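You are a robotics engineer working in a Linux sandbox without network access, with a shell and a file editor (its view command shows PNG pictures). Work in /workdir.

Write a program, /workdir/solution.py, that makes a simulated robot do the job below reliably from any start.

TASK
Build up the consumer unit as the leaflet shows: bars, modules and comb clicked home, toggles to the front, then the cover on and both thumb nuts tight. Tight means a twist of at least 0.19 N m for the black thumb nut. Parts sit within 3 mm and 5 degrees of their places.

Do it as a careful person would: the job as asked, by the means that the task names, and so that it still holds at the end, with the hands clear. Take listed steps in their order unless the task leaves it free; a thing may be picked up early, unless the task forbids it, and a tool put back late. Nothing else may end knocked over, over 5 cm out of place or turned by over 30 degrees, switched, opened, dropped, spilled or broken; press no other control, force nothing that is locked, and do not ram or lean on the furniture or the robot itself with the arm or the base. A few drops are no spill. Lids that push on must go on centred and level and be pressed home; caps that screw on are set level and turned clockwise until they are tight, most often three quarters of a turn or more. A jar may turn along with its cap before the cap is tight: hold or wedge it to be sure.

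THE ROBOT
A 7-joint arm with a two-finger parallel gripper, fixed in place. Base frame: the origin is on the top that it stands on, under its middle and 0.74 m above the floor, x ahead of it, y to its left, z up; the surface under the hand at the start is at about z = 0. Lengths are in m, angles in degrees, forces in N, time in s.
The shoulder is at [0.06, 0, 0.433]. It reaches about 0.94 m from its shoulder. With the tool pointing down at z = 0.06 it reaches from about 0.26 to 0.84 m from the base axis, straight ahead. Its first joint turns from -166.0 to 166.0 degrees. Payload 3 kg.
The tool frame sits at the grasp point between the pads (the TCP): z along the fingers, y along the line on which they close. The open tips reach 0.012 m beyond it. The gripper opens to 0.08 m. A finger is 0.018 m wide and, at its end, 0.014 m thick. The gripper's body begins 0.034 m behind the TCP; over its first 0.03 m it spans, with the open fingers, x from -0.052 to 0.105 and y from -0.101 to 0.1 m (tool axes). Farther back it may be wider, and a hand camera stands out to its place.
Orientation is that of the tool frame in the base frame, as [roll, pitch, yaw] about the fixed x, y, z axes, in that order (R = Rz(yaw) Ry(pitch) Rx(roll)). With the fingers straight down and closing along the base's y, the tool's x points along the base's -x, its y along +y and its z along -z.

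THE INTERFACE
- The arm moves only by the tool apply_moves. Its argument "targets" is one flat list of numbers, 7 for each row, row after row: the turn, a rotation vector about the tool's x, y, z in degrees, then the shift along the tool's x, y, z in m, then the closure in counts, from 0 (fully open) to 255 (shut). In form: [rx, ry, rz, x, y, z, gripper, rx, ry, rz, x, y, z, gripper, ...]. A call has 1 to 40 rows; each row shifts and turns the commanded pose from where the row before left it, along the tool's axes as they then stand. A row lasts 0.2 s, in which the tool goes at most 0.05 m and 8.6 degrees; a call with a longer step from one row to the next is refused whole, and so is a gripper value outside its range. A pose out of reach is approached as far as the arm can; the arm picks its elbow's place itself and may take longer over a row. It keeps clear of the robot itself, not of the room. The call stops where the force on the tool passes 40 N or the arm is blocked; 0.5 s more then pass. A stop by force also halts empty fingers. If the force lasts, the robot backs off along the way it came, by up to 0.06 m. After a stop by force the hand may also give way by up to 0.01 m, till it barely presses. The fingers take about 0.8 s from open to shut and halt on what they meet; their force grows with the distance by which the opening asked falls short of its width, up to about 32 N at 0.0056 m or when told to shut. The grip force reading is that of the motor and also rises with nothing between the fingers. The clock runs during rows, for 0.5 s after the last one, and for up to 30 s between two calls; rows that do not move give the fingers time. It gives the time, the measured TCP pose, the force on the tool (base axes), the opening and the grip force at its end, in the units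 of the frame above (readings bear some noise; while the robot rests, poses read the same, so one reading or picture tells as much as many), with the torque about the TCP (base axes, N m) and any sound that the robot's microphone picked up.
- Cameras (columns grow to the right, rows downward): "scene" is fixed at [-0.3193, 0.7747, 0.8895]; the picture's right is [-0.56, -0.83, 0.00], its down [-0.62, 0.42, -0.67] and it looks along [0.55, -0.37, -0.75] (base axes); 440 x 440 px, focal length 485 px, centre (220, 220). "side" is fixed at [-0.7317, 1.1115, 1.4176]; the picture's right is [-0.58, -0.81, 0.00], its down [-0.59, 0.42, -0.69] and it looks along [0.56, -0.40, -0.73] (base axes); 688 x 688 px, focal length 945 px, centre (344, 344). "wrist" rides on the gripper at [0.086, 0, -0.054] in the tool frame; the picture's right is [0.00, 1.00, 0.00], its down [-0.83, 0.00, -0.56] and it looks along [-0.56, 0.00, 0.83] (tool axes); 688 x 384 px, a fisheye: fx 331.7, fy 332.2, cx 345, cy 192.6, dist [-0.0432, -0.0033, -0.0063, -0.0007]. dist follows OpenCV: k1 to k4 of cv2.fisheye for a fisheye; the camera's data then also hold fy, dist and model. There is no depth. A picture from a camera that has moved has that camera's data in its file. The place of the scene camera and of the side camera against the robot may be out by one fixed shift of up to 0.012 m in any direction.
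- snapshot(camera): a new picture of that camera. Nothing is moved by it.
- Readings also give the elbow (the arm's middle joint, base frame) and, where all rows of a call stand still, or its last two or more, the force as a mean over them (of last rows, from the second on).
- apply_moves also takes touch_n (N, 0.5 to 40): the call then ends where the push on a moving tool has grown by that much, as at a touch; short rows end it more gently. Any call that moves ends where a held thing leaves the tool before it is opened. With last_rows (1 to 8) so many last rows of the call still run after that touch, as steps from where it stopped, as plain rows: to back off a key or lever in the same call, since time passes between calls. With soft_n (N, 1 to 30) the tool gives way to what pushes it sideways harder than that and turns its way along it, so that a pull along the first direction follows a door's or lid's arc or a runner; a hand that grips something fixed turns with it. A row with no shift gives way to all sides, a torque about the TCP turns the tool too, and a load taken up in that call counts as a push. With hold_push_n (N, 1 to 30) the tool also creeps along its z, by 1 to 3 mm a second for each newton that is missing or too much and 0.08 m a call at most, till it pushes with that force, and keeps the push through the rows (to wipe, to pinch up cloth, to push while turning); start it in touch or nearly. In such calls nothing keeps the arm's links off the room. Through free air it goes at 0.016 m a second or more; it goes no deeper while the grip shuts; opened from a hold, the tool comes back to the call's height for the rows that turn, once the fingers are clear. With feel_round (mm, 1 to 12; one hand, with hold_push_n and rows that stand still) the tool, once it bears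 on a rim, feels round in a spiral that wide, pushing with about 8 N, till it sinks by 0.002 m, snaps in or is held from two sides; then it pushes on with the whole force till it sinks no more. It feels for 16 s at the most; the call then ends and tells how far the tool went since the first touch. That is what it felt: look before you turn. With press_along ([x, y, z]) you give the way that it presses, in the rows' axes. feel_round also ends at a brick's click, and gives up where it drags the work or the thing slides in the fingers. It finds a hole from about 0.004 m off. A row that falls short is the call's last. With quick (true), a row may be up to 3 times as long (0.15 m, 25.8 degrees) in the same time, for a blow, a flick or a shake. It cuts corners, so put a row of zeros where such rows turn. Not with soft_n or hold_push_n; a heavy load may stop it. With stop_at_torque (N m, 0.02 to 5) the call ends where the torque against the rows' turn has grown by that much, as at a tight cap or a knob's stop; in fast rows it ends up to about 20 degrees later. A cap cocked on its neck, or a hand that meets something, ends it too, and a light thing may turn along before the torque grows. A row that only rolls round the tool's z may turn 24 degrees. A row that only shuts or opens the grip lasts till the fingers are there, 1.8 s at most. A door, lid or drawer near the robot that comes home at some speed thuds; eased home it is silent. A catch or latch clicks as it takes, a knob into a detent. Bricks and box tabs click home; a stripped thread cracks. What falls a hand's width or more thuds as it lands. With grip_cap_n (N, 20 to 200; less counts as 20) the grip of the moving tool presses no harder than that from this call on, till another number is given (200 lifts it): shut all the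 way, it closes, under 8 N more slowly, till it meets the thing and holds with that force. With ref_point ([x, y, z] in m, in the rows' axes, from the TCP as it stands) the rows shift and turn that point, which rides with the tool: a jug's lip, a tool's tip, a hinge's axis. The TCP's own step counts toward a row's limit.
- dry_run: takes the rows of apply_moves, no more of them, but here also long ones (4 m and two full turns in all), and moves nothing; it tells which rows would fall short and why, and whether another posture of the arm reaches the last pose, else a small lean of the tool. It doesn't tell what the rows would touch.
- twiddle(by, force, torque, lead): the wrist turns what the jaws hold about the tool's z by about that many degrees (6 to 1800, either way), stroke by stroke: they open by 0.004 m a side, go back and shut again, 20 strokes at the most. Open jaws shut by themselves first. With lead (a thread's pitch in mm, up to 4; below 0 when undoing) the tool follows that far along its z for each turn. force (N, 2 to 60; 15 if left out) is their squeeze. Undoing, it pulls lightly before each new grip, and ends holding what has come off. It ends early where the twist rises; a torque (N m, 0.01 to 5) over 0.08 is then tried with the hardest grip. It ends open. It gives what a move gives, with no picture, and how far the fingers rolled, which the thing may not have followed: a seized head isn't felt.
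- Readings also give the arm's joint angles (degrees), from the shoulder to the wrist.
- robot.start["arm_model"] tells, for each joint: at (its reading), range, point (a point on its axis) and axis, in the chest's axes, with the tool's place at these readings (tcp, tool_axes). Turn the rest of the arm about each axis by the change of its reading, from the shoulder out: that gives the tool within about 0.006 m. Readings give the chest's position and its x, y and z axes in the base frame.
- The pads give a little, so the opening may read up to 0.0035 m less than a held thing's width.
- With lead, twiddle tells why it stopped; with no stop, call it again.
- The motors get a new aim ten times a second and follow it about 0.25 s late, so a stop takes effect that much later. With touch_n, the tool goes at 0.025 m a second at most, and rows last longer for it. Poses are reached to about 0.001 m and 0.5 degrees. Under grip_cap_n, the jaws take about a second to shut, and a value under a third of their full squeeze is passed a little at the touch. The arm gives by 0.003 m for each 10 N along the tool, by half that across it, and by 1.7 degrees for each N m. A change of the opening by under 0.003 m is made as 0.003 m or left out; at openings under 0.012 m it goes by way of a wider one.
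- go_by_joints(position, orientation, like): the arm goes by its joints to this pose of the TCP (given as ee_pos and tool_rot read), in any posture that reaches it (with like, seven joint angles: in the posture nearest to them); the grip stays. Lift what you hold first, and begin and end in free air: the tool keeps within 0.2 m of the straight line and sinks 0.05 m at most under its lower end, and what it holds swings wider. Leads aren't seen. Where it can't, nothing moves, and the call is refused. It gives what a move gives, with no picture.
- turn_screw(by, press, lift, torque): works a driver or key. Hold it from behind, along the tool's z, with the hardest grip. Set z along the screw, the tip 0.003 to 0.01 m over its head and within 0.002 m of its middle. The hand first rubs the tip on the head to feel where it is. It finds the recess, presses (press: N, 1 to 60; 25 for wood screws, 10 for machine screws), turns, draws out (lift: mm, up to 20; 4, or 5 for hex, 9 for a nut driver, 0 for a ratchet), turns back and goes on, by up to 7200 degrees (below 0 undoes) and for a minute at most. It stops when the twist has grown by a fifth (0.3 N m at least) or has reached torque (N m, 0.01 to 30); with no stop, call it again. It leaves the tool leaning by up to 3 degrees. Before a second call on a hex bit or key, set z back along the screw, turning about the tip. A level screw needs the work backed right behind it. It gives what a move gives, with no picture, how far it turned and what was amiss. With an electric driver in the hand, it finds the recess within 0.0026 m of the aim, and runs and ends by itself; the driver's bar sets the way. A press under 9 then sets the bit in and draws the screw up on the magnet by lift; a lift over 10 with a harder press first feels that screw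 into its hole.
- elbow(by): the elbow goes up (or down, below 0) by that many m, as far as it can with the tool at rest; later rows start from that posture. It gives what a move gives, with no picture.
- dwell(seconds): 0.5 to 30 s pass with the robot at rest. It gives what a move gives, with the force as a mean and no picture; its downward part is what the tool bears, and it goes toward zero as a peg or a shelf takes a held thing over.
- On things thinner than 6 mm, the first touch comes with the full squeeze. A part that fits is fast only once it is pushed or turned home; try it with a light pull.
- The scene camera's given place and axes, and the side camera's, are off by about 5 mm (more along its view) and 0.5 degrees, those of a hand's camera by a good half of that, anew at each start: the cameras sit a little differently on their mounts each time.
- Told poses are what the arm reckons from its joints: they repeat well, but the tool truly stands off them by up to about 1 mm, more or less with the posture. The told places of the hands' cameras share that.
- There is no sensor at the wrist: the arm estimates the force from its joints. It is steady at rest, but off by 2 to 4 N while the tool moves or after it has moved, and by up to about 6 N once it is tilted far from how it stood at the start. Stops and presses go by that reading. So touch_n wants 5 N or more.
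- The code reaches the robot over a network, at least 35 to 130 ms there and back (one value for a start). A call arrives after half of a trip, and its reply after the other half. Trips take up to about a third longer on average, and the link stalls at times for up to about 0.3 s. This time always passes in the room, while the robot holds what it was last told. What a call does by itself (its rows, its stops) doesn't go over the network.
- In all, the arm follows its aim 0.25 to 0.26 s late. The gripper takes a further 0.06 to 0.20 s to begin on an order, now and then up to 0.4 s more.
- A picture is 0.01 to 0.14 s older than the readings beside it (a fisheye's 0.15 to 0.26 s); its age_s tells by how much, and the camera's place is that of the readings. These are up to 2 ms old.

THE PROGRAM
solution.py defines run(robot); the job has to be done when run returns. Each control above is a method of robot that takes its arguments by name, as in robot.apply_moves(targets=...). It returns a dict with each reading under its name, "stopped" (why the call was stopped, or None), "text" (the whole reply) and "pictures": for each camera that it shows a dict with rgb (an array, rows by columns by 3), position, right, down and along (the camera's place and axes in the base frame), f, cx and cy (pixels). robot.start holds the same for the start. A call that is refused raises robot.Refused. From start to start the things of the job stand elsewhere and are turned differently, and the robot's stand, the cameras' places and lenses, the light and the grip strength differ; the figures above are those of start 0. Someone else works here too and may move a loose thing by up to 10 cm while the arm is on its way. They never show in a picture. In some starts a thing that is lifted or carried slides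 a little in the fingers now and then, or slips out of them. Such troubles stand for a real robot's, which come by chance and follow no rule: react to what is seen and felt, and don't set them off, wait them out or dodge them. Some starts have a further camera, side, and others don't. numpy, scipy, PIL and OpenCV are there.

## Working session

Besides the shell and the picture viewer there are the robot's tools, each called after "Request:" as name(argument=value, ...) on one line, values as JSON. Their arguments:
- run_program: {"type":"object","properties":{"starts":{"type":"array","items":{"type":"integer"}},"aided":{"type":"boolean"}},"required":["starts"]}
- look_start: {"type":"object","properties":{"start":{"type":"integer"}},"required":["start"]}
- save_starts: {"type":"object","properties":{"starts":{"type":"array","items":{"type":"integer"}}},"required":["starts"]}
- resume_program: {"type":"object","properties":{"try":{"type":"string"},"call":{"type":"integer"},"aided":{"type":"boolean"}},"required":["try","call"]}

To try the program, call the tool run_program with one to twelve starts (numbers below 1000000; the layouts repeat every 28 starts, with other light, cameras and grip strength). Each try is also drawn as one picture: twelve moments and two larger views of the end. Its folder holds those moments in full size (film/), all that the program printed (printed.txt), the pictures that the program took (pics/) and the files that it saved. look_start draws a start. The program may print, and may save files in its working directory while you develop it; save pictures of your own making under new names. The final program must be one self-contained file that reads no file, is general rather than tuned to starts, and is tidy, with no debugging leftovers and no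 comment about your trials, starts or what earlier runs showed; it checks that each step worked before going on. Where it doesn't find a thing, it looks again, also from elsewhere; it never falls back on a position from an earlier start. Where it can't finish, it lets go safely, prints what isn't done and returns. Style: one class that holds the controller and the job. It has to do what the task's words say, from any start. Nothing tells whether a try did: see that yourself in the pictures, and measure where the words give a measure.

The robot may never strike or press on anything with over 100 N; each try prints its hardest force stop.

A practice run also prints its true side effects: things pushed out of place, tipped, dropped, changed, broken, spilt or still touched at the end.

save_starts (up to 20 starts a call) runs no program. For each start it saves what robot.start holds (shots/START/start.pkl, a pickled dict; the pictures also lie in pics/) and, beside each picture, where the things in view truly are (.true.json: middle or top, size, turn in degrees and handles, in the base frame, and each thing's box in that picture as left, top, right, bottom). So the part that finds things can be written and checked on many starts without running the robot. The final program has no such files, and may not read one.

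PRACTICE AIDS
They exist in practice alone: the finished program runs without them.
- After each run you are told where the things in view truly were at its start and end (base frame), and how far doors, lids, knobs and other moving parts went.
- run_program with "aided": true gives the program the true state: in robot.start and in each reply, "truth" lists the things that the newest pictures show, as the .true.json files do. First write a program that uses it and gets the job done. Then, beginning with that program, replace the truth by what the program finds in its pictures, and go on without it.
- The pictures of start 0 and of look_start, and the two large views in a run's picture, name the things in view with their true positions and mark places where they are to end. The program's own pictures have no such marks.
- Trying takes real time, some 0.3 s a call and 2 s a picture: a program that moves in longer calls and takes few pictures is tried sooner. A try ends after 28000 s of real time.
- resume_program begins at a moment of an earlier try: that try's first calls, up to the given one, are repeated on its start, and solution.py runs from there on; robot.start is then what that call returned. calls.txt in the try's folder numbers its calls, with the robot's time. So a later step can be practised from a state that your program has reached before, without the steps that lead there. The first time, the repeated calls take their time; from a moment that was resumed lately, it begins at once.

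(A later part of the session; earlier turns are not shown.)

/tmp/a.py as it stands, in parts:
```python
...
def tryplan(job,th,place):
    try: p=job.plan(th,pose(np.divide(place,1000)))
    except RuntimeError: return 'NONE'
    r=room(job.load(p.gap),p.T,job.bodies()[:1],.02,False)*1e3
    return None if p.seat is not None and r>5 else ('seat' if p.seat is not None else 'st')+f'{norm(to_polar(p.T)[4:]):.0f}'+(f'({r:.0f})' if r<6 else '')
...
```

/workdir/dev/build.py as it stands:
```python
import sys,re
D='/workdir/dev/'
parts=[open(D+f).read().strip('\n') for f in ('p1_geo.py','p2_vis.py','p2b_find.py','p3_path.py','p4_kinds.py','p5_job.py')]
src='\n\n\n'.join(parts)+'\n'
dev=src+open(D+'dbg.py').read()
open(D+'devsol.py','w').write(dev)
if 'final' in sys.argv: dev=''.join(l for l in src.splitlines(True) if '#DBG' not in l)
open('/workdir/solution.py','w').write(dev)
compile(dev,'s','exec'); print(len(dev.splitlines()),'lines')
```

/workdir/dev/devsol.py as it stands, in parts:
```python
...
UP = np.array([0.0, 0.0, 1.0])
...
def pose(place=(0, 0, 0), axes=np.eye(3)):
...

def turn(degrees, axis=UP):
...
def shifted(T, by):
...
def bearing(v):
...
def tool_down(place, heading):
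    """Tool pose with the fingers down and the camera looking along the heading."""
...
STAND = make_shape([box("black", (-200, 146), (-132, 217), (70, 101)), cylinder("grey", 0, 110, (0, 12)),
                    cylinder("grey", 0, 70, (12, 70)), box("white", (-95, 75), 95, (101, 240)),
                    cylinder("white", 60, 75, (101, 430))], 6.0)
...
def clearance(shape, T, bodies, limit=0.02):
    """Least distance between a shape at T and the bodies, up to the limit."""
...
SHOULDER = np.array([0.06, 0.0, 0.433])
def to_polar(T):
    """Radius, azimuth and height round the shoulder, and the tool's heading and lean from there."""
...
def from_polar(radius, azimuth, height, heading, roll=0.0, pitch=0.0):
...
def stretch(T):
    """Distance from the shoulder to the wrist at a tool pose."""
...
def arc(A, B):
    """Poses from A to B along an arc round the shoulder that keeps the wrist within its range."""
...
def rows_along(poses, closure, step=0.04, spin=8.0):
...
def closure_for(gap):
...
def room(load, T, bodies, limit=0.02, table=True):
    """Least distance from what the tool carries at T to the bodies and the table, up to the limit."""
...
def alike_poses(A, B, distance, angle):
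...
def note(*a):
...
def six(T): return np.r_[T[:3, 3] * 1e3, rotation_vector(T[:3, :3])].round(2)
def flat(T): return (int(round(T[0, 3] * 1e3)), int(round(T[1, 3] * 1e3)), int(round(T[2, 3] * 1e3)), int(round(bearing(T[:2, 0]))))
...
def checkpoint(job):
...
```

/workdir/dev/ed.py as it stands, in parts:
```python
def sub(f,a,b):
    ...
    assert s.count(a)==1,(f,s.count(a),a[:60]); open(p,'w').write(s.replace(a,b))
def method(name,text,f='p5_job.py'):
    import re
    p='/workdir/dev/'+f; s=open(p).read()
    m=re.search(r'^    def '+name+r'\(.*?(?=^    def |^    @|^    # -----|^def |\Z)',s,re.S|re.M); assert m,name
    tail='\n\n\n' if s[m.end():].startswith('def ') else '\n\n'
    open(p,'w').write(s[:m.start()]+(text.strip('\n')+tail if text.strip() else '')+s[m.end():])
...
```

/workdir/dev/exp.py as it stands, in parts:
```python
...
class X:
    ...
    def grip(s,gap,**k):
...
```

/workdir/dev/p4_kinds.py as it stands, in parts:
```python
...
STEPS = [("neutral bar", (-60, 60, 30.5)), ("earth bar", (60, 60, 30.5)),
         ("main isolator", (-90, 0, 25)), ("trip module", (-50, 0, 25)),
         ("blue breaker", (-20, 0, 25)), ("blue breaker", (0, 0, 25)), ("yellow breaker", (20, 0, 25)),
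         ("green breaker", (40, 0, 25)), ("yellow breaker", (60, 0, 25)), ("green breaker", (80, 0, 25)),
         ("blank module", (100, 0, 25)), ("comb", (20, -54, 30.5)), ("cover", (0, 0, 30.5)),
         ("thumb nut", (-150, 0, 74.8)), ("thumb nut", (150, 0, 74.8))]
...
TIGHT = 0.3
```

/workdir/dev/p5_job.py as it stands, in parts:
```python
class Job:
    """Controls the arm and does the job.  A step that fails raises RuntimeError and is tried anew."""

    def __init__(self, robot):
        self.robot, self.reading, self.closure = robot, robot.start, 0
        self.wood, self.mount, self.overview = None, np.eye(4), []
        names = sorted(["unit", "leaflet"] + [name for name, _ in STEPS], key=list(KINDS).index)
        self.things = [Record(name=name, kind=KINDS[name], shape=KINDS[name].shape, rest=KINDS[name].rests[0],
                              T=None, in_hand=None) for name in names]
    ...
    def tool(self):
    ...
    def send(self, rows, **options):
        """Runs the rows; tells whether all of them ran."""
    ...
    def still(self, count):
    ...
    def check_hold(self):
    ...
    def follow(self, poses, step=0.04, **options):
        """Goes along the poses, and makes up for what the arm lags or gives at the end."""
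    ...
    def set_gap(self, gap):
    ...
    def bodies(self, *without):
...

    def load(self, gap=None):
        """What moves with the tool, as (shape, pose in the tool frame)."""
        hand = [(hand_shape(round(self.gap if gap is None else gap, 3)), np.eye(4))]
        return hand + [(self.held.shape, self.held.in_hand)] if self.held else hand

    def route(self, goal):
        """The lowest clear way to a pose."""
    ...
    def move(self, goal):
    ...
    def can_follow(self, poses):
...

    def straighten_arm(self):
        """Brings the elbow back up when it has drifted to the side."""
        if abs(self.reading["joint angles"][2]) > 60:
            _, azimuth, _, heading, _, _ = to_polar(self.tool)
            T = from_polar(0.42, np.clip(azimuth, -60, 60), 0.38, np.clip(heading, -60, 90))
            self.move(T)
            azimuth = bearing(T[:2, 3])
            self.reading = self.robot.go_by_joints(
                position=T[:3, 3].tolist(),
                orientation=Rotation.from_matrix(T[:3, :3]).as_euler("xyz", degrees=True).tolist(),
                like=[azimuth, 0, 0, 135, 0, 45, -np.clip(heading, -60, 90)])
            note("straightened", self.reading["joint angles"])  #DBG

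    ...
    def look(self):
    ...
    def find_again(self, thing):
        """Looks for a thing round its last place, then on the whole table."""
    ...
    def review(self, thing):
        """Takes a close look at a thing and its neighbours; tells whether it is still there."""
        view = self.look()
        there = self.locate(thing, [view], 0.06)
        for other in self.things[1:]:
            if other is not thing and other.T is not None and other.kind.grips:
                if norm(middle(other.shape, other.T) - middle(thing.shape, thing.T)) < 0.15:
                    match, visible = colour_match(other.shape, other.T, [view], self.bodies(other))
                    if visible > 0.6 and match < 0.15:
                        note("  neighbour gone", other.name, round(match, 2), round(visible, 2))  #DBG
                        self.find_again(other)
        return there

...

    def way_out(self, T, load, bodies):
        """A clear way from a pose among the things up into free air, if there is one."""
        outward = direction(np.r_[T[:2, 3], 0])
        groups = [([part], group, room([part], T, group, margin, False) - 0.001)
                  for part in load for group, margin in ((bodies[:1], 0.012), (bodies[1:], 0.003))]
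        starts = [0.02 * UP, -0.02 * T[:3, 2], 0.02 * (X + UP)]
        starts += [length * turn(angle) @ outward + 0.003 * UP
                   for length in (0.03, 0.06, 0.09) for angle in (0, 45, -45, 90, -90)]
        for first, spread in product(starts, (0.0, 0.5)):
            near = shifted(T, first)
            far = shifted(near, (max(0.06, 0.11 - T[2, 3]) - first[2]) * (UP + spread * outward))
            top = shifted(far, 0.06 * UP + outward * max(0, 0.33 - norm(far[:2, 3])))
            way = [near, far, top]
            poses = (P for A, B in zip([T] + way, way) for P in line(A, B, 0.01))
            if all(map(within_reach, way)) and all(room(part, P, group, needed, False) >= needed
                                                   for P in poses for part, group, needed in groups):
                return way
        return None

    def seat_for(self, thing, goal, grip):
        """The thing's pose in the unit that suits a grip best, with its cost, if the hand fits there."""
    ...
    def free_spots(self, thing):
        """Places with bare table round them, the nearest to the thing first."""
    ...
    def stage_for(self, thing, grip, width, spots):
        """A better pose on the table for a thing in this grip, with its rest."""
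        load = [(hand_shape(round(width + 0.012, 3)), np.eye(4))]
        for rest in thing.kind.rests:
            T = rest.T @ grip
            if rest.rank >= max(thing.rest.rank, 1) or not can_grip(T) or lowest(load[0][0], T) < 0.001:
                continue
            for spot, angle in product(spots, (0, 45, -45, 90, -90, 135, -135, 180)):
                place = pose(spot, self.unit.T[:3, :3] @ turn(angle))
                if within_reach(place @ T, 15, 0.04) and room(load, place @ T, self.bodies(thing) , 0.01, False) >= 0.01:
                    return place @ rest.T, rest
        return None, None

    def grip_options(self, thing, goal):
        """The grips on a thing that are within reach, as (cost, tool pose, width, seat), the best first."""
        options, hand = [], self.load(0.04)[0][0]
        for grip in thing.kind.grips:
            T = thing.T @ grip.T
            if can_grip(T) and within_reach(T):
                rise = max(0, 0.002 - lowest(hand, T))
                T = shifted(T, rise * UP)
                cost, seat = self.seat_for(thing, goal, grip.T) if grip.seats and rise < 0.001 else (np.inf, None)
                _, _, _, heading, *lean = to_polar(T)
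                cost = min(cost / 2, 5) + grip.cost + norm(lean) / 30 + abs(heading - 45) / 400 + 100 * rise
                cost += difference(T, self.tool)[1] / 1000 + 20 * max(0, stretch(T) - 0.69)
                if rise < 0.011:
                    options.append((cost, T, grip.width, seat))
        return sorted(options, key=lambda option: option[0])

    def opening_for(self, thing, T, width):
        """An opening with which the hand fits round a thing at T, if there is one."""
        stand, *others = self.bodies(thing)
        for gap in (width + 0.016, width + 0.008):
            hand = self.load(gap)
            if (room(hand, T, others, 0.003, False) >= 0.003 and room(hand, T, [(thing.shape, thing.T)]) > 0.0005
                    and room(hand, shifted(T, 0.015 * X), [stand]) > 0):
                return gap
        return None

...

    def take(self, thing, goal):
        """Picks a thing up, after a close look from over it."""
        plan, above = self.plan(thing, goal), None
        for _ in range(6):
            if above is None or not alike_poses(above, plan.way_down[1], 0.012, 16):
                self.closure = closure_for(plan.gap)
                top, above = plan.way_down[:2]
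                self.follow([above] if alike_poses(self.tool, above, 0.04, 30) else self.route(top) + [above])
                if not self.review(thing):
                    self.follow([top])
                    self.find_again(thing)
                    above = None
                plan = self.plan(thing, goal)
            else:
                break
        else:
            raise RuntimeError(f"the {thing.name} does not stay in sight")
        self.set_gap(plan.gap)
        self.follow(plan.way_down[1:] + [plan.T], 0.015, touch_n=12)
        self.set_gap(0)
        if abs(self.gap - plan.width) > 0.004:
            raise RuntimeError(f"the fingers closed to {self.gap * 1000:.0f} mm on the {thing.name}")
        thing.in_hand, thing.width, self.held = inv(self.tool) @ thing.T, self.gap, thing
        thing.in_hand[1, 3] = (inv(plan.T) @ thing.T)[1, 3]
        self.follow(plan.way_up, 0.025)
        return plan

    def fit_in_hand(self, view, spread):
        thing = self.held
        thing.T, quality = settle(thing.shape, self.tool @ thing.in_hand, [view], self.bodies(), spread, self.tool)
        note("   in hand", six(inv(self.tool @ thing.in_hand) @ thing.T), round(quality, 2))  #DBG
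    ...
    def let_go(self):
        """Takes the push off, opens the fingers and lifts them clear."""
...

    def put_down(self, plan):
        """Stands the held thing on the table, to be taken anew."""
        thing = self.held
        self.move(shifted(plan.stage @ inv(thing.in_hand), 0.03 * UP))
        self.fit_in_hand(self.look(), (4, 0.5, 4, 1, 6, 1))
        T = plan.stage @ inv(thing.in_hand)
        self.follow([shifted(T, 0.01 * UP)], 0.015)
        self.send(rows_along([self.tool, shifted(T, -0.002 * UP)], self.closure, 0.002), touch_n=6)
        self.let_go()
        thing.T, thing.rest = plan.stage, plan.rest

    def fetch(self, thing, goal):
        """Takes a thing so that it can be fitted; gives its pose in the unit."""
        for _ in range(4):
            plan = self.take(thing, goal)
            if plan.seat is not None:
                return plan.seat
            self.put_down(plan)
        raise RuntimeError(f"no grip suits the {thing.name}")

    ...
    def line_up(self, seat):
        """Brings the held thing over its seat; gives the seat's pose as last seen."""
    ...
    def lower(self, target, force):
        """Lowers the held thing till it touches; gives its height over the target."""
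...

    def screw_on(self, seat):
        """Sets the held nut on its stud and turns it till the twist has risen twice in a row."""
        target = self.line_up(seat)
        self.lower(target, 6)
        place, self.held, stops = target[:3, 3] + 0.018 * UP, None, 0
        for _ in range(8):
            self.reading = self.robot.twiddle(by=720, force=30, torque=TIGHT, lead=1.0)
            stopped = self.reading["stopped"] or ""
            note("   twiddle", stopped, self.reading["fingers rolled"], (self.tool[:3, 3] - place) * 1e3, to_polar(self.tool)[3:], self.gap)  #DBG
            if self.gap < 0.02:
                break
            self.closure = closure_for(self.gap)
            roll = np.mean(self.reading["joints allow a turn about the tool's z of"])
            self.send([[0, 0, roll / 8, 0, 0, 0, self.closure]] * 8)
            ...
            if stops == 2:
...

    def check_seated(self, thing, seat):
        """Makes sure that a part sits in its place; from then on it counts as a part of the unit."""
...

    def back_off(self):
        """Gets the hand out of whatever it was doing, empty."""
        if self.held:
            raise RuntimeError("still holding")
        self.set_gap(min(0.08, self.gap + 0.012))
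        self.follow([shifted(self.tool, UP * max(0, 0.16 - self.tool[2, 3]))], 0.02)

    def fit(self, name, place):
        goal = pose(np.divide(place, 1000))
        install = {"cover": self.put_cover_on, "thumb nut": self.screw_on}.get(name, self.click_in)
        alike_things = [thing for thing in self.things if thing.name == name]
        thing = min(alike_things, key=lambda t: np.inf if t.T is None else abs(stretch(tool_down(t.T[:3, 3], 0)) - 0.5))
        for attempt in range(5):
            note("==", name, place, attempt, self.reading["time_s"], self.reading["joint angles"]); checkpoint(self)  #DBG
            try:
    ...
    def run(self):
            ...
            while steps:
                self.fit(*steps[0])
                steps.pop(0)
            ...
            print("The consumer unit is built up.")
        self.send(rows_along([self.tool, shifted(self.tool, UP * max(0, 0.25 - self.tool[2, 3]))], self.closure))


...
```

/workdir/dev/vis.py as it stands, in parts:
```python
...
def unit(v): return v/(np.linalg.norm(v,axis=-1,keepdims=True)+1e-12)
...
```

```bash
cd /workdir; cat > /tmp/e.py <<'E'
exec(open('/workdir/dev/ed.py').read())
J='p5_job.py'
method('straighten_arm','''
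    def rise(self, height):
        """Goes straight up to a height, as far as the arm can."""
        if self.tool[2, 3] < height:
            self.send(rows_along([self.tool, shifted(self.tool, (height - self.tool[2, 3]) * UP)], self.closure, 0.025))

    def straighten_arm(self):
        """Brings the arm back to its plain posture when the elbow or the wrist has wound up."""
        joints = self.reading["joint angles"]
        if abs(joints[2]) > 60 or abs(joints[4]) > 90:
            self.rise(0.3)
            _, azimuth, _, heading, _, _ = to_polar(self.tool)
            azimuth, heading = np.clip(azimuth, -80, 80), np.clip(heading, -90, 180)
            T = from_polar(0.42, azimuth, 0.4, heading)
            note("straightening", self.reading["joint angles"], flat(self.tool))  #DBG
            self.reading = self.robot.go_by_joints(
                position=T[:3, 3].tolist(),
                orientation=Rotation.from_matrix(T[:3, :3]).as_euler("xyz", degrees=True).tolist(),
                like=[azimuth, -10, 0, 140, 0, 50, -heading])
            note("straightened", self.reading["joint angles"], self.reading["stopped"])  #DBG
            self.check_hold()
''')
sub(J,'''    def way_out(self, T, load, bodies):
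        """A clear way from a pose among the things up into free air, if there is one."""''','''    def way_out(self, T, load, bodies, sideways):
        """A clear way from a pose up into free air that first goes at least so far sideways."""''')
sub(J,'''        starts = [0.02 * UP, -0.02 * T[:3, 2], 0.02 * (X + UP)]
        starts += [length * turn(angle) @ outward + 0.003 * UP
                   for length in (0.03, 0.06, 0.09) for angle in (0, 45, -45, 90, -90)]''','''        starts = [] if sideways else [0.02 * UP, -0.02 * T[:3, 2], 0.02 * (X + UP)]
        starts += [length * turn(angle) @ outward + 0.003 * UP
                   for length in (0.03, 0.06, 0.09) if length >= sideways for angle in (0, 45, -45, 90, -90)]''')
sub(J,'self.bodies(thing) , 0.01','self.bodies(thing), 0.01')
sub(J,'''                cost, seat = self.seat_for(thing, goal, grip.T) if grip.seats and rise < 0.001 else (np.inf, None)
''','''                seats = grip.seats and rise < 0.001 and goal is not None
                cost, seat = self.seat_for(thing, goal, grip.T) if seats else (np.inf, None)
''')
sub(J,'''                if rise < 0.011:
                    options.append((cost, T, grip.width, seat))''','''                if rise < 0.011:
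                    cost += 20 * (0.01 - clearance(hand, T, [(STAND, np.eye(4))], 0.01))
                    options.append((cost, T, grip.width, seat))''')
method('opening_for','''
    def opening_for(self, thing, T, width, margin):
        """An opening with which the hand fits round a thing at T, if there is one."""
        stand, *others = self.bodies(thing)
        for gap in (width + 0.016, width + 0.005 + margin):
            hand = self.load(gap)
            if (room(hand, T, others, margin, False) >= margin and room(hand, T, [(thing.shape, thing.T)]) > 0.0005
                    and room(hand, shifted(T, 0.012 * X), [stand]) > 0):
                return gap
        return None
''')
method('plan','''
    def plans(self, thing, goal):
        """Ways to take a thing: so that it can be fitted at the goal, or else put down in a better place."""
        options, spots = self.grip_options(thing, goal), None
        for margin, (cost, T, width, seat) in product((0.003, 0.0005), options):
            gap, in_hand, stage, rest = self.opening_for(thing, T, width, margin), inv(T) @ thing.T, None, None
            if gap and seat is None:
                spots = spots or list(islice(self.free_spots(thing), 6))
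                stage, rest = self.stage_for(thing, inv(in_hand), width, spots)
            if not gap or seat is None and stage is None:
                continue
            for sideways in (0, 0.03, 0.09):
                down = self.way_out(T, self.load(gap), self.bodies(), sideways)
                up = down and self.way_out(T, self.load(width) + [(thing.shape, in_hand)], self.bodies(thing), sideways)
                if not up:
                    break
                yield Record(cost=cost, T=T, gap=gap, width=width, seat=seat, stage=stage, rest=rest,
                             way_down=down[::-1], way_up=up)

    def plan(self, thing, goal):
        """The best way to take a thing that the arm can follow, if there is one."""
        for plan in islice(self.plans(thing, goal), 60):
            if self.can_follow(plan.way_down + [plan.T] + plan.way_up):
                note("  plan", thing.name, round(plan.cost, 2), to_polar(plan.T).round(2), round(plan.gap, 3), "seat" if plan.stage is None else flat(plan.stage), (plan.way_down[-1] - plan.T)[:3, 3] * 1e3, (plan.way_up[0] - plan.T)[:3, 3] * 1e3)  #DBG
                return plan
        return None
''')
method('take','''
    def take(self, thing, goal):
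        """Picks a thing up, after a close look from over it."""
        above = None
        for _ in range(7):
            plan = self.plan(thing, goal)
            if plan is None:
                raise Blocked(f"the hand cannot get at the {thing.name}")
            if above is not None and alike_poses(above, plan.way_down[1], 0.012, 16):
                break
            self.closure = closure_for(plan.gap)
            top, above = plan.way_down[:2]
            self.follow([above] if alike_poses(self.tool, above, 0.04, 30) else self.route(top) + [above])
            if not self.review(thing):
                self.follow([top])
                self.find_again(thing)
                above = None
        else:
            raise RuntimeError(f"the {thing.name} does not stay in sight")
        self.set_gap(plan.gap)
        self.follow(plan.way_down[1:] + [plan.T], 0.015, touch_n=12)
        self.set_gap(0)
        if abs(self.gap - plan.width) > 0.004:
            raise RuntimeError(f"the fingers closed to {self.gap * 1000:.0f} mm on the {thing.name}")
        thing.in_hand, thing.width, self.held = inv(self.tool) @ thing.T, self.gap, thing
        thing.in_hand[1, 3] = (inv(plan.T) @ thing.T)[1, 3]
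        self.follow(plan.way_up, 0.025)
        self.straighten_arm()
        return plan
''')
method('put_down','''
    def put_down(self, stage, rest):
        """Stands the held thing on the table, to be taken anew."""
        thing = self.held
        self.move(shifted(stage @ inv(thing.in_hand), 0.03 * UP))
        self.fit_in_hand(self.look(), (4, 0.5, 4, 1, 6, 1))
        T = stage @ inv(thing.in_hand)
        self.follow([shifted(T, 0.01 * UP)], 0.015)
        self.send(rows_along([self.tool, shifted(T, -0.002 * UP)], self.closure, 0.002), touch_n=6)
        self.let_go()
        thing.T, thing.rest = stage, rest

    def set_aside(self, thing):
        """Moves a thing to a place with room round it."""
        plan = self.take(thing, None)
        self.put_down(plan.stage, plan.rest)

    def make_room(self, thing):
        """Sets aside the nearest neighbour of a thing that can be taken."""
        def distance(other):
            return clearance(thing.shape, thing.T, [(other.shape, other.T)], 0.1)

        loose = [other for other in self.loose_things() if other is not thing and distance(other) < 0.1]
        for other in sorted(loose, key=distance):
            if self.plan(other, None):
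                return self.set_aside(other)

    def bring_out_nuts(self):
        """Sets aside the nuts that would be harder to get at with the cover on."""
        cover = next(thing for thing in self.things if thing.name == "cover")
        for nut in [thing for thing in self.loose_things() if thing.name == "thumb nut"]:
            on_table, cover.T = cover.T, self.unit.T @ place_of(STEPS[-3])
            later = self.plan(nut, place_of(STEPS[-1]))
            cover.T = on_table
            if later is None or later.cost > 5.7:
                now = self.plan(nut, None)
                if now and (later is None or now.cost < later.cost):
                    self.set_aside(nut)
''')
sub(J,'            self.put_down(plan)\n','            self.put_down(plan.stage, plan.rest)\n')
sub(J,'''    def load(self, gap=None):''','''    def loose_things(self):
        return [thing for thing in self.things if thing.kind.grips and thing.T is not None]

    def load(self, gap=None):''')
sub(J,'''        for other in self.things[1:]:
            if other is not thing and other.T is not None and other.kind.grips:
''','''        for other in self.loose_things():
            if other is not thing:
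''')
method('screw_on','''
    def start_thread(self, seat):
        """Pushes and turns the held nut down its stud till it cannot fall off; gives its seat's pose."""
        for _ in range(3):
            target = self.line_up(seat)
            self.lower(target, 6)
            self.send(self.still(6), hold_push_n=8, feel_round=3)
            note("   felt", six(inv(target) @ self.held.T), self.reading["stopped"], self.reading["wrist_force"])  #DBG
            roll = np.clip(to_polar(self.tool)[3] + 110, 0, 200)
            self.send([[0, 0, roll / 25, 0, 0, 0, self.closure]] * 25, hold_push_n=6)
            note("   rolled", roll, six(inv(target) @ self.held.T), self.reading["stopped"], self.reading["wrist_force"])  #DBG
            if (self.held.T - target)[2, 3] < 0.009:
                return target
            self.follow([shifted(self.tool, 0.03 * UP)], 0.01)
        raise RuntimeError("the thumb nut does not go onto its stud")

    def screw_on(self, seat):
        """Turns the held nut onto its stud, till the twist has risen twice in a row."""
        target = self.start_thread(seat)
        self.held, stops = None, 0
        self.set_gap(self.gap + 0.014)
        for _ in range(8):
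            heading = bearing(self.tool[:2, 3] - SHOULDER[:2]) + 90
            self.follow(arc(self.tool, tool_down(target[:3, 3] + 0.018 * UP, heading)), 0.01)
            self.reading = self.robot.twiddle(by=900, force=30, torque=TIGHT, lead=1.0)
            note("   twiddle", self.reading["stopped"], self.reading["fingers rolled"], (self.tool - target)[:3, 3] * 1e3, to_polar(self.tool)[3:], self.gap, self.reading["joint angles"])  #DBG
            if self.gap < 0.02:
                break
            self.closure = closure_for(self.gap)
            stops = stops + 1 if "torque" in str(self.reading["stopped"]) else 0
            if stops == 2:
                return self.follow([shifted(self.tool, 0.05 * UP)], 0.025)
        raise RuntimeError("the thumb nut does not get tight")
''')
method('back_off','''
    def back_off(self):
        """Gets the hand out of whatever it was doing; what it holds goes back on the table."""
        if not self.held:
            self.set_gap(min(0.08, self.gap + 0.012))
        self.rise(0.17)
        self.straighten_arm()
        if self.held:
            thing = self.held
            stage, rest = self.stage_for(thing, inv(thing.in_hand), thing.width, list(islice(self.free_spots(thing), 6)))
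            if stage is None:
                raise RuntimeError(f"there is no place for the {thing.name}")
            self.put_down(stage, rest)
''')
method('fit','''
    def fit(self, step):
        name = step[0]
        install = {"cover": self.put_cover_on, "thumb nut": self.screw_on}.get(name, self.click_in)
        alike_things = [thing for thing in self.things if thing.name == name]
        thing = min(alike_things, key=lambda t: np.inf if t.T is None else abs(stretch(tool_down(t.T[:3, 3], 0)) - 0.5))
        trouble = None
        for attempt in range(6):
            note("==", step, attempt, self.reading["time_s"], self.reading["joint angles"]); checkpoint(self)  #DBG
            try:
                if trouble:
                    self.back_off()
                self.straighten_arm()
                if trouble or thing.T is None:
                    self.find_again(thing)
                if isinstance(trouble, Blocked) and not self.plan(thing, place_of(step)):
                    self.make_room(thing)
                if name == "cover" and attempt < 2:
                    self.bring_out_nuts()
                seat = self.fetch(thing, place_of(step))
                install(seat)
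                return self.check_seated(thing, seat)
            except RuntimeError as error:
                trouble = error
                print(f"Setback: {trouble}.")
                note("SETBACK", trouble)  #DBG
        raise RuntimeError(f"the {name} could not be fitted")
''')
sub(J,'self.fit(*steps[0])','self.fit(steps[0])')
sub(J,'''        self.send(rows_along([self.tool, shifted(self.tool, UP * max(0, 0.25 - self.tool[2, 3]))], self.closure))''','''        self.rise(0.25)''')
sub(J,'class Job:','''class Blocked(RuntimeError):
    pass


class Job:''')
sub('p4_kinds.py','TABLE = ','''
def place_of(step):
    return pose(np.divide(step[1], 1000))


TABLE = ''')
E
python3 /tmp/e.py; python3 dev/build.py; sed -i 's/    try: p=job.plan(th,pose(np.divide(place,1000)))/    p=job.plan(th,pose(np.divide(place,1000)))/; s/    except RuntimeError: return .NONE./    if p is None: return "NONE"/' /tmp/a.py; time python3 /tmp/a.py
```

```text
1414 lines
0 blank :st15 comb:st20(-2)
1 blank :st10
2 earth :st0 blank :st10 early nut:st35(-6) thumb :NONE
3 green :st10 blank :st10 comb:st20(3) early nut:seat0(-7) thumb :st5(-2)
4 comb:seat0(1) thumb :st10
5 neutra:st0 blank :st25 comb:st5(-10)
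6 blank :st40 comb:st10(-9)
7 green :st10 comb:st20(-4) early nut:st5
8 thumb :st10
9 blank :st10 thumb :st10
10 blank :st20 comb:st20(-7) early nut:st35(-10) thumb :st35(-4) thumb :NONE
11 comb:seat0(-3)
12 comb:seat0(-2) early nut:seat0(-1) thumb :seat0(-1)
13 comb:seat0(-11) thumb :st5 thumb :st5
14 comb:seat0(-3) thumb :st10(-6)
15 yellow:st10 comb:st20(-11) early nut:seat0(-2) thumb :st5 thumb :st10(-4)
16 neutra:st20 blank :st20 comb:st20(1)
17 blank :st10 early nut:seat0(3)
18 blank :st20 early nut:st10(-6) thumb :st10(2)
19 green :st10 blank :st15 comb:st20(1) early nut:st45(-4) thumb :NONE
20 earth :st0 blank :st25 comb:st20(1) early nut:st5 thumb :st15 thumb :st5
21 yellow:st10 comb:seat0(-8) early nut:st35(-5) thumb :st10(-7)
22 comb:seat0(-9) thumb :st10
23 comb:st15(1) thumb :st10
24 early nut:seat0(1) early nut:st5 thumb :st10 thumb :seat0(-10)
25 blank :st10
26 blank :st10 comb:st20(1)
27 blank :st10 comb:st20(1)
real	1m21.833s
user	1m17.537s
sys	0m0.268s
```

Request:
run_program(starts=[0,2,10,18], aided=true)

```text
start 0: the program ran to its end; ended at 370 s after 172 calls; force stops 0; side effects: none; picture: runs/023_start0/film.png
truly, at the start (base frame, m): consumer unit middle [0.334, 0.3, 0.045], turned -94.0 degrees; white front cover middle [0.375, -0.052, 0.031], turned 1.0 degrees; main isolator middle [0.362, 0.546, 0.037], turned -98.0 degrees; trip module middle [0.412, 0.609, 0.037], turned -92.0 degrees; blue breaker middle [0.216, 0.532, 0.037], turned -91.0 degrees; blue breaker middle [0.141, 0.636, 0.037], turned -105.0 degrees; yellow breaker middle [0.248, 0.583, 0.037], turned -84.0 degrees; green breaker middle [0.243, 0.671, 0.037], turned -110.0 degrees; yellow breaker middle [0.167, 0.733, 0.037], turned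 -77.0 degrees; green breaker middle [0.424, 0.662, 0.037], turned -92.0 degrees; blank module middle [0.347, 0.751, 0.033], turned -59.0 degrees; blue neutral bar middle [0.181, 0.438, 0.013], turned -76.0 degrees; green earth bar middle [0.159, 0.312, 0.013], turned -105.0 degrees; orange busbar comb middle [0.17, 0.162, 0.02], turned -95.0 degrees; black thumb nut middle [0.296, 0.074, 0.008], turned -91.0 degrees; black thumb nut middle [0.441, 0.078, 0.008], turned -78.0 degrees
truly, at the end (base frame, m): consumer unit middle [0.334, 0.3, 0.045], turned -94.0 degrees; white front cover middle [0.375, -0.052, 0.031], turned 1.0 degrees; main isolator middle [0.344, 0.502, 0.034], turned -94.0 degrees; trip module middle [0.446, -0.229, 0.037], turned -94.0 degrees; blue breaker middle [0.069, 0.433, 0.037], turned -95.0 degrees; blue breaker middle [0.141, 0.636, 0.037], turned -105.0 degrees; yellow breaker middle [0.088, 0.552, 0.037], turned -94.0 degrees; green breaker middle [0.243, 0.671, 0.037], turned -110.0 degrees; yellow breaker middle [0.167, 0.733, 0.037], turned -77.0 degrees; green breaker middle [0.424, 0.662, 0.037], turned -92.0 degrees; blank module middle [0.347, 0.751, 0.033], turned -59.0 degrees; blue neutral bar middle [0.399, 0.355, 0.043], turned -94.0 degrees; green earth bar middle [0.389, 0.236, 0.043], turned 86.0 degrees; orange busbar comb middle [0.17, 0.162, 0.02], turned -95.0 degrees; black thumb nut middle [0.296, 0.074, 0.008], turned -91.0 degrees; black thumb nut middle [0.441, 0.078, 0.008], turned -78.0 degrees
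Setback: the main isolator is no longer in the hand.
Setback: the hand cannot get at the main isolator.
Setback: the hand cannot get at the main isolator.
Setback: the hand cannot get at the main isolator.
Setback: the hand cannot get at the main isolator.
Setback: the hand cannot get at the main isolator.
Stopped: the main isolator could not be fitted. Not fitted: main isolator, trip module, blue breaker, blue breaker, yellow breaker, green breaker, yellow breaker, green breaker, blank module, comb, cover, thumb nut, thumb nut.
time None calls 172 cpu 84

start 2: the program ran to its end; ended at 161 s after 67 calls; force stops 0; side effects: cu earth is still touched; picture: runs/023_start2/film.png
truly, at the start (base frame, m): consumer unit middle [0.452, -0.044, 0.045], turned -142.0 degrees; white front cover middle [0.157, -0.266, 0.031], turned -42.0 degrees; main isolator middle [0.624, 0.117, 0.037], turned -131.0 degrees; trip module middle [0.734, 0.049, 0.037], turned -136.0 degrees; blue breaker middle [0.552, 0.192, 0.037], turned -145.0 degrees; blue breaker middle [0.536, 0.358, 0.037], turned -145.0 degrees; yellow breaker middle [0.603, 0.215, 0.037], turned -139.0 degrees; green breaker middle [0.459, 0.275, 0.037], turned -121.0 degrees; yellow breaker middle [0.627, 0.284, 0.037], turned -112.0 degrees; green breaker middle [0.718, 0.224, 0.037], turned -140.0 degrees; blank module middle [0.842, 0.172, 0.033], turned -141.0 degrees; blue neutral bar middle [0.384, 0.222, 0.013], turned -162.0 degrees; green earth bar middle [0.27, 0.071, 0.013], turned -135.0 degrees; orange busbar comb middle [0.267, 0.001, 0.02], turned -131.0 degrees; black thumb nut middle [0.178, -0.074, 0.008], turned -133.0 degrees; black thumb nut middle [0.299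, -0.237, 0.008], turned -131.0 degrees
truly, at the end (base frame, m): consumer unit middle [0.452, -0.044, 0.045], turned -142.0 degrees; white front cover middle [0.157, -0.266, 0.031], turned -42.0 degrees; main isolator middle [0.624, 0.117, 0.037], turned -131.0 degrees; trip module middle [0.734, 0.049, 0.037], turned -136.0 degrees; blue breaker middle [0.552, 0.192, 0.037], turned -145.0 degrees; blue breaker middle [0.536, 0.358, 0.037], turned -145.0 degrees; yellow breaker middle [0.603, 0.215, 0.037], turned -139.0 degrees; green breaker middle [0.459, 0.275, 0.037], turned -121.0 degrees; yellow breaker middle [0.627, 0.284, 0.037], turned -112.0 degrees; green breaker middle [0.718, 0.224, 0.037], turned -140.0 degrees; blank module middle [0.842, 0.172, 0.033], turned -141.0 degrees; blue neutral bar middle [0.536, -0.055, 0.043], turned -142.0 degrees; green earth bar middle [0.29, 0.078, 0.215], turned -135.0 degrees; orange busbar comb middle [0.267, 0.001, 0.02], turned -131.0 degrees; black thumb nut middle [0.178, -0.074, 0.008], turned -133.0 degrees; black thumb nut middle [0.299, -0.237, 0.008], turned -131.0 degrees
Stopped: it found no way there; nothing moved. Not fitted: earth bar, main isolator, trip module, blue breaker, blue breaker, yellow breaker, green breaker, yellow breaker, green breaker, blank module, comb, cover, thumb nut, thumb nut.
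time 160.9 calls 67 cpu 42

start 10: the program ran to its end; ended at 559 s after 323 calls; force stops 0; side effects: cu nut1 is still touched; picture: runs/023_start10/film.png
truly, at the start (base frame, m): consumer unit middle [0.458, 0.091, 0.045], turned -135.0 degrees; white front cover middle [0.262, -0.244, 0.031], turned -31.0 degrees; main isolator middle [0.673, 0.225, 0.037], turned -116.0 degrees; trip module middle [0.721, 0.294, 0.037], turned -137.0 degrees; blue breaker middle [0.537, 0.345, 0.037], turned -119.0 degrees; blue breaker middle [0.662, 0.436, 0.037], turned -139.0 degrees; yellow breaker middle [0.588, 0.376, 0.037], turned -131.0 degrees; green breaker middle [0.516, 0.458, 0.037], turned -105.0 degrees; yellow breaker middle [0.615, 0.538, 0.037], turned -160.0 degrees; green breaker middle [0.774, 0.312, 0.037], turned -133.0 degrees; blank module middle [0.749, 0.434, 0.033], turned -111.0 degrees; blue neutral bar middle [0.39, 0.346, 0.013], turned -125.0 degrees; green earth bar middle [0.401, 0.28, 0.013], turned -131.0 degrees; orange busbar comb middle [0.216, 0.133, 0.02], turned -139.0 degrees; black thumb nut middle [0.181, 0.03, 0.008], turned -132.0 degrees; black thumb nut middle [0.264, -0.025, 0.008], turned -137.0 degrees
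truly, at the end (base frame, m): consumer unit middle [0.458, 0.091, 0.045], turned -135.0 degrees; white front cover middle [0.262, -0.244, 0.031], turned -31.0 degrees; main isolator middle [0.522, 0.155, 0.062], turned -135.0 degrees; trip module middle [0.493, 0.127, 0.062], turned -135.0 degrees; blue breaker middle [0.472, 0.105, 0.062], turned -135.0 degrees; blue breaker middle [0.458, 0.091, 0.062], turned -135.0 degrees; yellow breaker middle [0.444, 0.077, 0.062], turned -135.0 degrees; green breaker middle [0.43, 0.063, 0.062], turned -135.0 degrees; yellow breaker middle [0.415, 0.048, 0.062], turned -135.0 degrees; green breaker middle [0.401, 0.034, 0.062], turned -135.0 degrees; blank module middle [0.387, 0.02, 0.058], turned -135.0 degrees; blue neutral bar middle [0.542, 0.091, 0.043], turned -136.0 degrees; green earth bar middle [0.457, 0.006, 0.043], turned -135.0 degrees; orange busbar comb middle [0.411, 0.11, 0.05], turned -136.0 degrees; black thumb nut middle [0.181, 0.03, 0.008], turned -132.0 degrees; black thumb nut middle [0.328, -0.031, 0.295], turned -137.0 degrees
Stopped: it found no way there; nothing moved. Not fitted: cover, thumb nut, thumb nut.
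time None calls 323 cpu 78

start 18: the program ran to its end; ended at 1026 s after 394 calls; force stops 0; side effects: none; picture: runs/023_start18/film.png
truly, at the start (base frame, m): consumer unit middle [0.358, 0.277, 0.045], turned -90.0 degrees; white front cover middle [0.319, -0.108, 0.031], turned 1.0 degrees; main isolator middle [0.376, 0.529, 0.037], turned -99.0 degrees; trip module middle [0.361, 0.606, 0.037], turned -84.0 degrees; blue breaker middle [0.264, 0.51, 0.037], turned -104.0 degrees; blue breaker middle [0.138, 0.622, 0.037], turned -101.0 degrees; yellow breaker middle [0.135, 0.554, 0.037], turned -74.0 degrees; green breaker middle [0.243, 0.612, 0.037], turned -68.0 degrees; yellow breaker middle [0.196, 0.698, 0.037], turned -122.0 degrees; green breaker middle [0.303, 0.668, 0.037], turned -100.0 degrees; blank module middle [0.445, 0.726, 0.033], turned -112.0 degrees; blue neutral bar middle [0.125, 0.33, 0.013], turned -126.0 degrees; green earth bar middle [0.232, 0.417, 0.013], turned -87.0 degrees; orange busbar comb middle [0.213, 0.212, 0.02], turned -91.0 degrees; black thumb nut middle [0.191, 0.062, 0.008], turned -100.0 degrees; black thumb nut middle [0.386, 0.033, 0.008], turned -73.0 degrees
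truly, at the end (base frame, m): consumer unit middle [0.357, 0.278, 0.045], turned -90.0 degrees; white front cover middle [0.358, 0.278, 0.062], turned 90.0 degrees; main isolator middle [0.357, 0.368, 0.062], turned -90.0 degrees; trip module middle [0.357, 0.328, 0.062], turned -90.0 degrees; blue breaker middle [0.358, 0.298, 0.062], turned -90.0 degrees; blue breaker middle [0.358, 0.278, 0.062], turned -90.0 degrees; yellow breaker middle [0.357, 0.258, 0.062], turned -90.0 degrees; green breaker middle [0.357, 0.238, 0.062], turned -90.0 degrees; yellow breaker middle [0.357, 0.218, 0.062], turned -90.0 degrees; green breaker middle [0.357, 0.198, 0.062], turned -90.0 degrees; blank module middle [0.357, 0.178, 0.058], turned -90.0 degrees; blue neutral bar middle [0.417, 0.337, 0.043], turned -90.0 degrees; green earth bar middle [0.417, 0.217, 0.043], turned -90.0 degrees; orange busbar comb middle [0.31, 0.258, 0.05], turned -90.0 degrees; black thumb nut middle [0.356, 0.128, 0.083], turned 145.0 degrees; black thumb nut middle [0.358, 0.428, 0.083], turned -72.0 degrees
The consumer unit is built up.
time 1026.1 calls 394 cpu 93
```

```bash
cd /workdir; grep -A22 "== ('main" runs/023_start0/notes.txt | grep -v "\[pic" | cut -c1-230 | head -40; echo; tail -8 runs/023_start2/notes.txt | cut -c1-230; echo; grep -A100 "== ('cover" runs/023_start10/notes.txt | cut -c1-200 | grep -v "\[pic" | awk '!/dry:/ || NR%6==0' | tail -22; echo; grep -A100 "== ('thumb" runs/023_start18/notes.txt | grep "twiddle\|felt\|rolled\|lowered\|seated\|plan\|straight" | cut -c1-250
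```

```text
== ('main isolator', (-90, 0, 25)) 0 170.1 [45.0, 26.6, -4.4, 149.5, 22.2, 4.9, -66.9]
   call 77 cpu 45
  plan main isolator 0.06 [ 0.62 61.08  0.06 21.39 -0.   -0.  ] 0.06 seat [ 0.  0. 20.] [ 0.  0. 20.]
  search main isolator [(0.65, (362, 546, 0, -98)), (0.61, (362, 546, 0, -98)), (0.31, (362, 546, 0, 82))]
  plan main isolator 0.06 [ 0.62 61.1   0.06 21.28  0.    0.  ] 0.06 seat [ 0.  0. 20.] [ 0.  0. 20.]
SETBACK the main isolator is no longer in the hand
== ('main isolator', (-90, 0, 25)) 1 183.5 [73.5, 35.0, -12.6, 109.8, 12.0, 36.7, -28.7]
   call 85 cpu 46
  search main isolator [(0.31, (347, 543, 19, -103)), (0.3, (347, 543, 19, -87)), (0.26, (347, 543, 19, 97))]
SETBACK the hand cannot get at the main isolator
== ('main isolator', (-90, 0, 25)) 2 196.4 [71.9, 20.9, -18.2, 110.1, 8.0, 50.1, -95.4]
   call 92 cpu 52
  search main isolator [(0.28, (347, 542, 19, -137)), (0.25, (346, 543, 19, 81)), (0.21, (352, 548, 19, 137))]
  plan yellow breaker 5.1 [ 0.61 72.14  0.06 24.66  0.   -0.  ] 0.06 (88, 553, 0, -94) [ 0.  0. 20.] [ 0.  0. 20.]
  plan yellow breaker 5.1 [ 0.61 72.14  0.06 24.66  0.   -0.  ] 0.06 (88, 553, 0, -94) [ 0.  0. 20.] [ 0.  0. 20.]
  search yellow breaker [(0.65, (248, 584, 0, -84)), (0.35, (248, 584, 0, 96)), (0.23, (233, 581, 0, 101))]
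  plan yellow breaker 5.05 [ 0.61 72.17  0.06 23.78  0.   -0.  ] 0.06 (88, 553, 0, -94) [ 0.  0. 20.] [ 0.  0. 20.]
   in hand [ 0.39  0.1  -0.27 -0.    0.05 -0.16] 0.7
SETBACK the hand cannot get at the main isolator
== ('main isolator', (-90, 0, 25)) 3 247.3 [109.7, 37.6, -19.7, 122.3, 30.1, 24.5, -19.3]
   call 114 cpu 61
  search main isolator [(0.27, (348, 541, 19, -152)), (0.25, (346, 543, 19, 121)), (0.24, (346, 543, 19, 81))]
  plan blue breaker 5.13 [ 0.55 73.66  0.06 15.61  0.   -0.  ] 0.06 (69, 435, 0, -94) [ 0.  0. 20.] [ 0.  0. 20.]
  plan blue breaker 5.13 [ 0.55 73.66  0.06 15.61  0.   -0.  ] 0.06 (69, 435, 0, -94) [ 0.  0. 20.] [ 0.  0. 20.]
  search blue breaker [(0.7, (216, 533, 0, -91)), (0.37, (216, 533, 0, 89)), (0.27, (202, 533, 0, 89))]
  plan blue breaker 5.07 [ 0.56 73.66  0.06 15.61  0.   -0.  ] 0.06 (69, 435, 0, -94) [ 0.  0. 20.] [ 0.  0. 20.]
   in hand [-0.72  0.18 -0.33  0.07  0.82  0.19] 0.63
SETBACK the hand cannot get at the main isolator
== ('main isolator', (-90, 0, 25)) 4 293.5 [121.7, 28.9, -24.3, 142.7, 47.2, 16.1, -31.0]
   call 137 cpu 69
  search main isolator [(0.28, (348, 541, 19, -151)), (0.24, (346, 543, 19, 72)), (0.21, (352, 547, 19, -146))]
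  plan trip module 5.1 [ 0.7  59.98  0.06 27.94  0.    0.  ] 0.06 (446, -227, 0, -94) [ 0.  0. 20.] [ 0.  0. 20.]
  plan trip module 5.1 [ 0.7  59.98  0.06 27.94  0.    0.  ] 0.06 (446, -227, 0, -94) [ 0.  0. 20.] [ 0.  0. 20.]
  search trip module [(0.7, (412, 609, 0, -92)), (0.46, (414, 609, 0, 88)), (0.46, (414, 609, 0, 88))]
  plan trip module 5.04 [ 0.7  60.    0.06 27.55 -0.   -0.  ] 0.06 (446, -227, 0, -94) [ 0.  0. 20.] [ 0.  0. 20.]
   in hand [-0.81  0.   -0.09 -0.1  -0.44 -0.24] 0.69
SETBACK the hand cannot get at the main isolator
== ('main isolator', (-90, 0, 25)) 5 346.9 [95.4, -39.0, -136.7, 137.9, -65.8, 27.9, -70.5]
   call 161 cpu 78
straightening [47.6, -24.0, -79.9, 144.1, -33.2, 45.9, -92.7] (445, -228, 301, -94)

   [pic 22 ]
  search earth bar [(0.39, (269, 71, 0, -135)), (0.3, (257, 59, 0, 45))]
  plan earth bar 5.56 [ 0.25 22.09  0.02 22.97  0.    0.  ] 0.03 (355, 136, 0, -142) [ 0.  0. 20.] [ 0.  0. 20.]
   stopped: ["row 3 (row 3: the arm would meet the robot's body; short by 0.016 m and 0.0 degrees)"] [-0.8, -0.2, -0.9]
straightening [151.3, 36.2, -108.1, 173.8, 64.2, 38.2, -64.0] (313, 102, 218, -135)
REFUSED go_by_joints it found no way there; nothing moved
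STOPPED it found no way there; nothing moved
   stopped: ["row 1 (row 1: the arm would meet the robot's body; short by 0.016 m and 0.0 degrees)"] [-0.8, -0.1, -0.9]

== ('cover', (0, 0, 30.5)) 0 535.3 [20.8, 18.9, 0.3, 158.8, 12.3, 2.5, 54.4]
   call 311 cpu 75
  plan thumb nut 7.04 [ 0.21 -7.67  0.02 73.67 28.79 -8.44] 0.041 (339, -173, 0, -90) [-4.07 -9.14 17.32] [-4.07 -9.14 17.32]
  plan thumb nut 5.09 [ 0.21 -7.    0.01 43.    0.   -0.  ] 0.041 (319, 207, 0, -90) [ 0.  0. 20.] [ 0.  0. 20.]
  plan thumb nut 5.09 [ 0.21 -7.    0.01 43.    0.   -0.  ] 0.041 (319, 207, 0, -90) [ 0.  0. 20.] [ 0.  0. 20.]
  search thumb nut [(0.6, (264, -25, 0, -10))]
  plan thumb nut 5.01 [ 0.21 -7.09  0.01 41.59 -0.    0.  ] 0.041 (319, 207, 0, -90) [ 0.  0. 20.] [ 0.  0. 20.]
straightening [127.6, 62.1, -121.6, 172.4, 55.1, 66.0, -79.7] (328, -31, 300, -146)
REFUSED go_by_joints it found no way there; nothing moved
STOPPED it found no way there; nothing moved

  plan thumb nut 0.07 [ 0.33  6.05  0.01 67.45  0.    0.  ] 0.041 seat [ 0.  0. 20.] [ 0.  0. 20.]
  plan thumb nut 0.05 [ 0.33  5.86  0.01 60.14 -0.    0.  ] 0.041 seat [ 0.  0. 20.] [ 0.  0. 20.]
   lowered [ 0.11 -0.5  12.48  0.12  0.17  0.16] [-0.1, 0.1, 1.7] None
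   felt [-0.12  0.16  6.18 -0.28  0.06  0.16] stopped in row 6: it sank and bears again, or is held from two sides; the commanded pose is now the measured one [0.2, 1.2, 2.6]
   rolled 145.08241314466665 [  -0.67   -0.42    5.68    0.32    0.67 -145.14] None [1.9, -4.8, 6.1]
   twiddle None 900.0 [-0.17 -0.32 15.18] [-90.55   0.5   -0.  ] 0.0392 [70.1, 36.2, -11.6, 128.2, 24.8, 17.6, 72.3]
   twiddle None 900.0 [-0.07 -0.22 14.58] [-90.34   0.3    0.1 ] 0.0392 [64.9, 35.7, -7.5, 128.6, 16.5, 16.7, 78.2]
   twiddle the twist at the wrist rose to the torque asked for 234.0 [-0.17 -0.22 16.48] [18.95  0.06 -0.19] 0.0392 [41.2, 35.8, 10.8, 128.6, -21.6, 17.1, -3.4]
   twiddle the twist at the wrist rose to the torque asked for 414.0 [-0.17 -0.42 16.88] [11.46 -0.   -0.  ] 0.0385 [42.1, 35.6, 10.1, 128.6, -20.2, 17.2, 3.2]
   seated [-0.23  0.2  -0.25 -0.35 -0.37  0.02] 0.67
  plan thumb nut 6.12 [  0.15  25.14   0.02 151.85   7.08  13.23] 0.041 (379, 20, 0, -180) [20.  0. 20.] [20.  0. 20.]
  plan thumb nut 6.02 [  0.15  25.03   0.02 153.46   6.7   13.42] 0.041 (379, 20, 0, 45) [20.  0. 20.] [20.  0. 20.]
  plan thumb nut 0.04 [ 0.32  3.56  0.01 56.45  0.   -0.  ] 0.041 seat [ 0.  0. 20.] [ 0.  0. 20.]
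  plan thumb nut 0.05 [ 0.32  3.74  0.01 63.76 -0.    0.  ] 0.041 seat [ 0.  0. 20.] [ 0.  0. 20.]
   lowered [-0.76 -0.99 13.13 -0.41  0.14  0.15] [-0.6, 0.2, 0.5] None
   felt [-3.91 -0.28  6.03 -0.41  0.34  0.15] stopped in row 6: it sank and bears again, or is held from two sides; the commanded pose is now the measured one [-1.5, -0.8, 4.6]
   rolled 177.03772747661804 [  -3.2     1.2     5.45    1.22    3.09 -176.82] None [0.4, 2.2, 6.8]
   twiddle None 900.0 [-3.3   0.75 14.88] [-90.74   0.     0.2 ] 0.0392 [25.0, 25.6, 11.3, 157.6, 61.3, -5.5, 41.2]
   twiddle None 900.0 [-3.4   0.75 14.28] [-91.25   0.5   -0.11] 0.0392 [20.4, 25.7, 14.3, 159.0, 53.7, -7.0, 47.4]
   twiddle the twist at the wrist rose to the torque asked for 203.0 [-2.7   0.15 18.58] [-93.2   -0.2    0.01] 0.0392 [24.7, 24.4, 10.5, 159.5, 52.8, -5.6, 51.3]
   twiddle the twist at the wrist rose to the torque asked for 2.0 [-1.6  -1.35 18.18] [85.23  0.    0.  ] 0.0382 [24.3, 23.7, -8.7, 162.3, -31.6, -6.7, -60.5]
   seated [-1.21  0.09 -0.6   0.97  0.27 -0.06] 0.72
```

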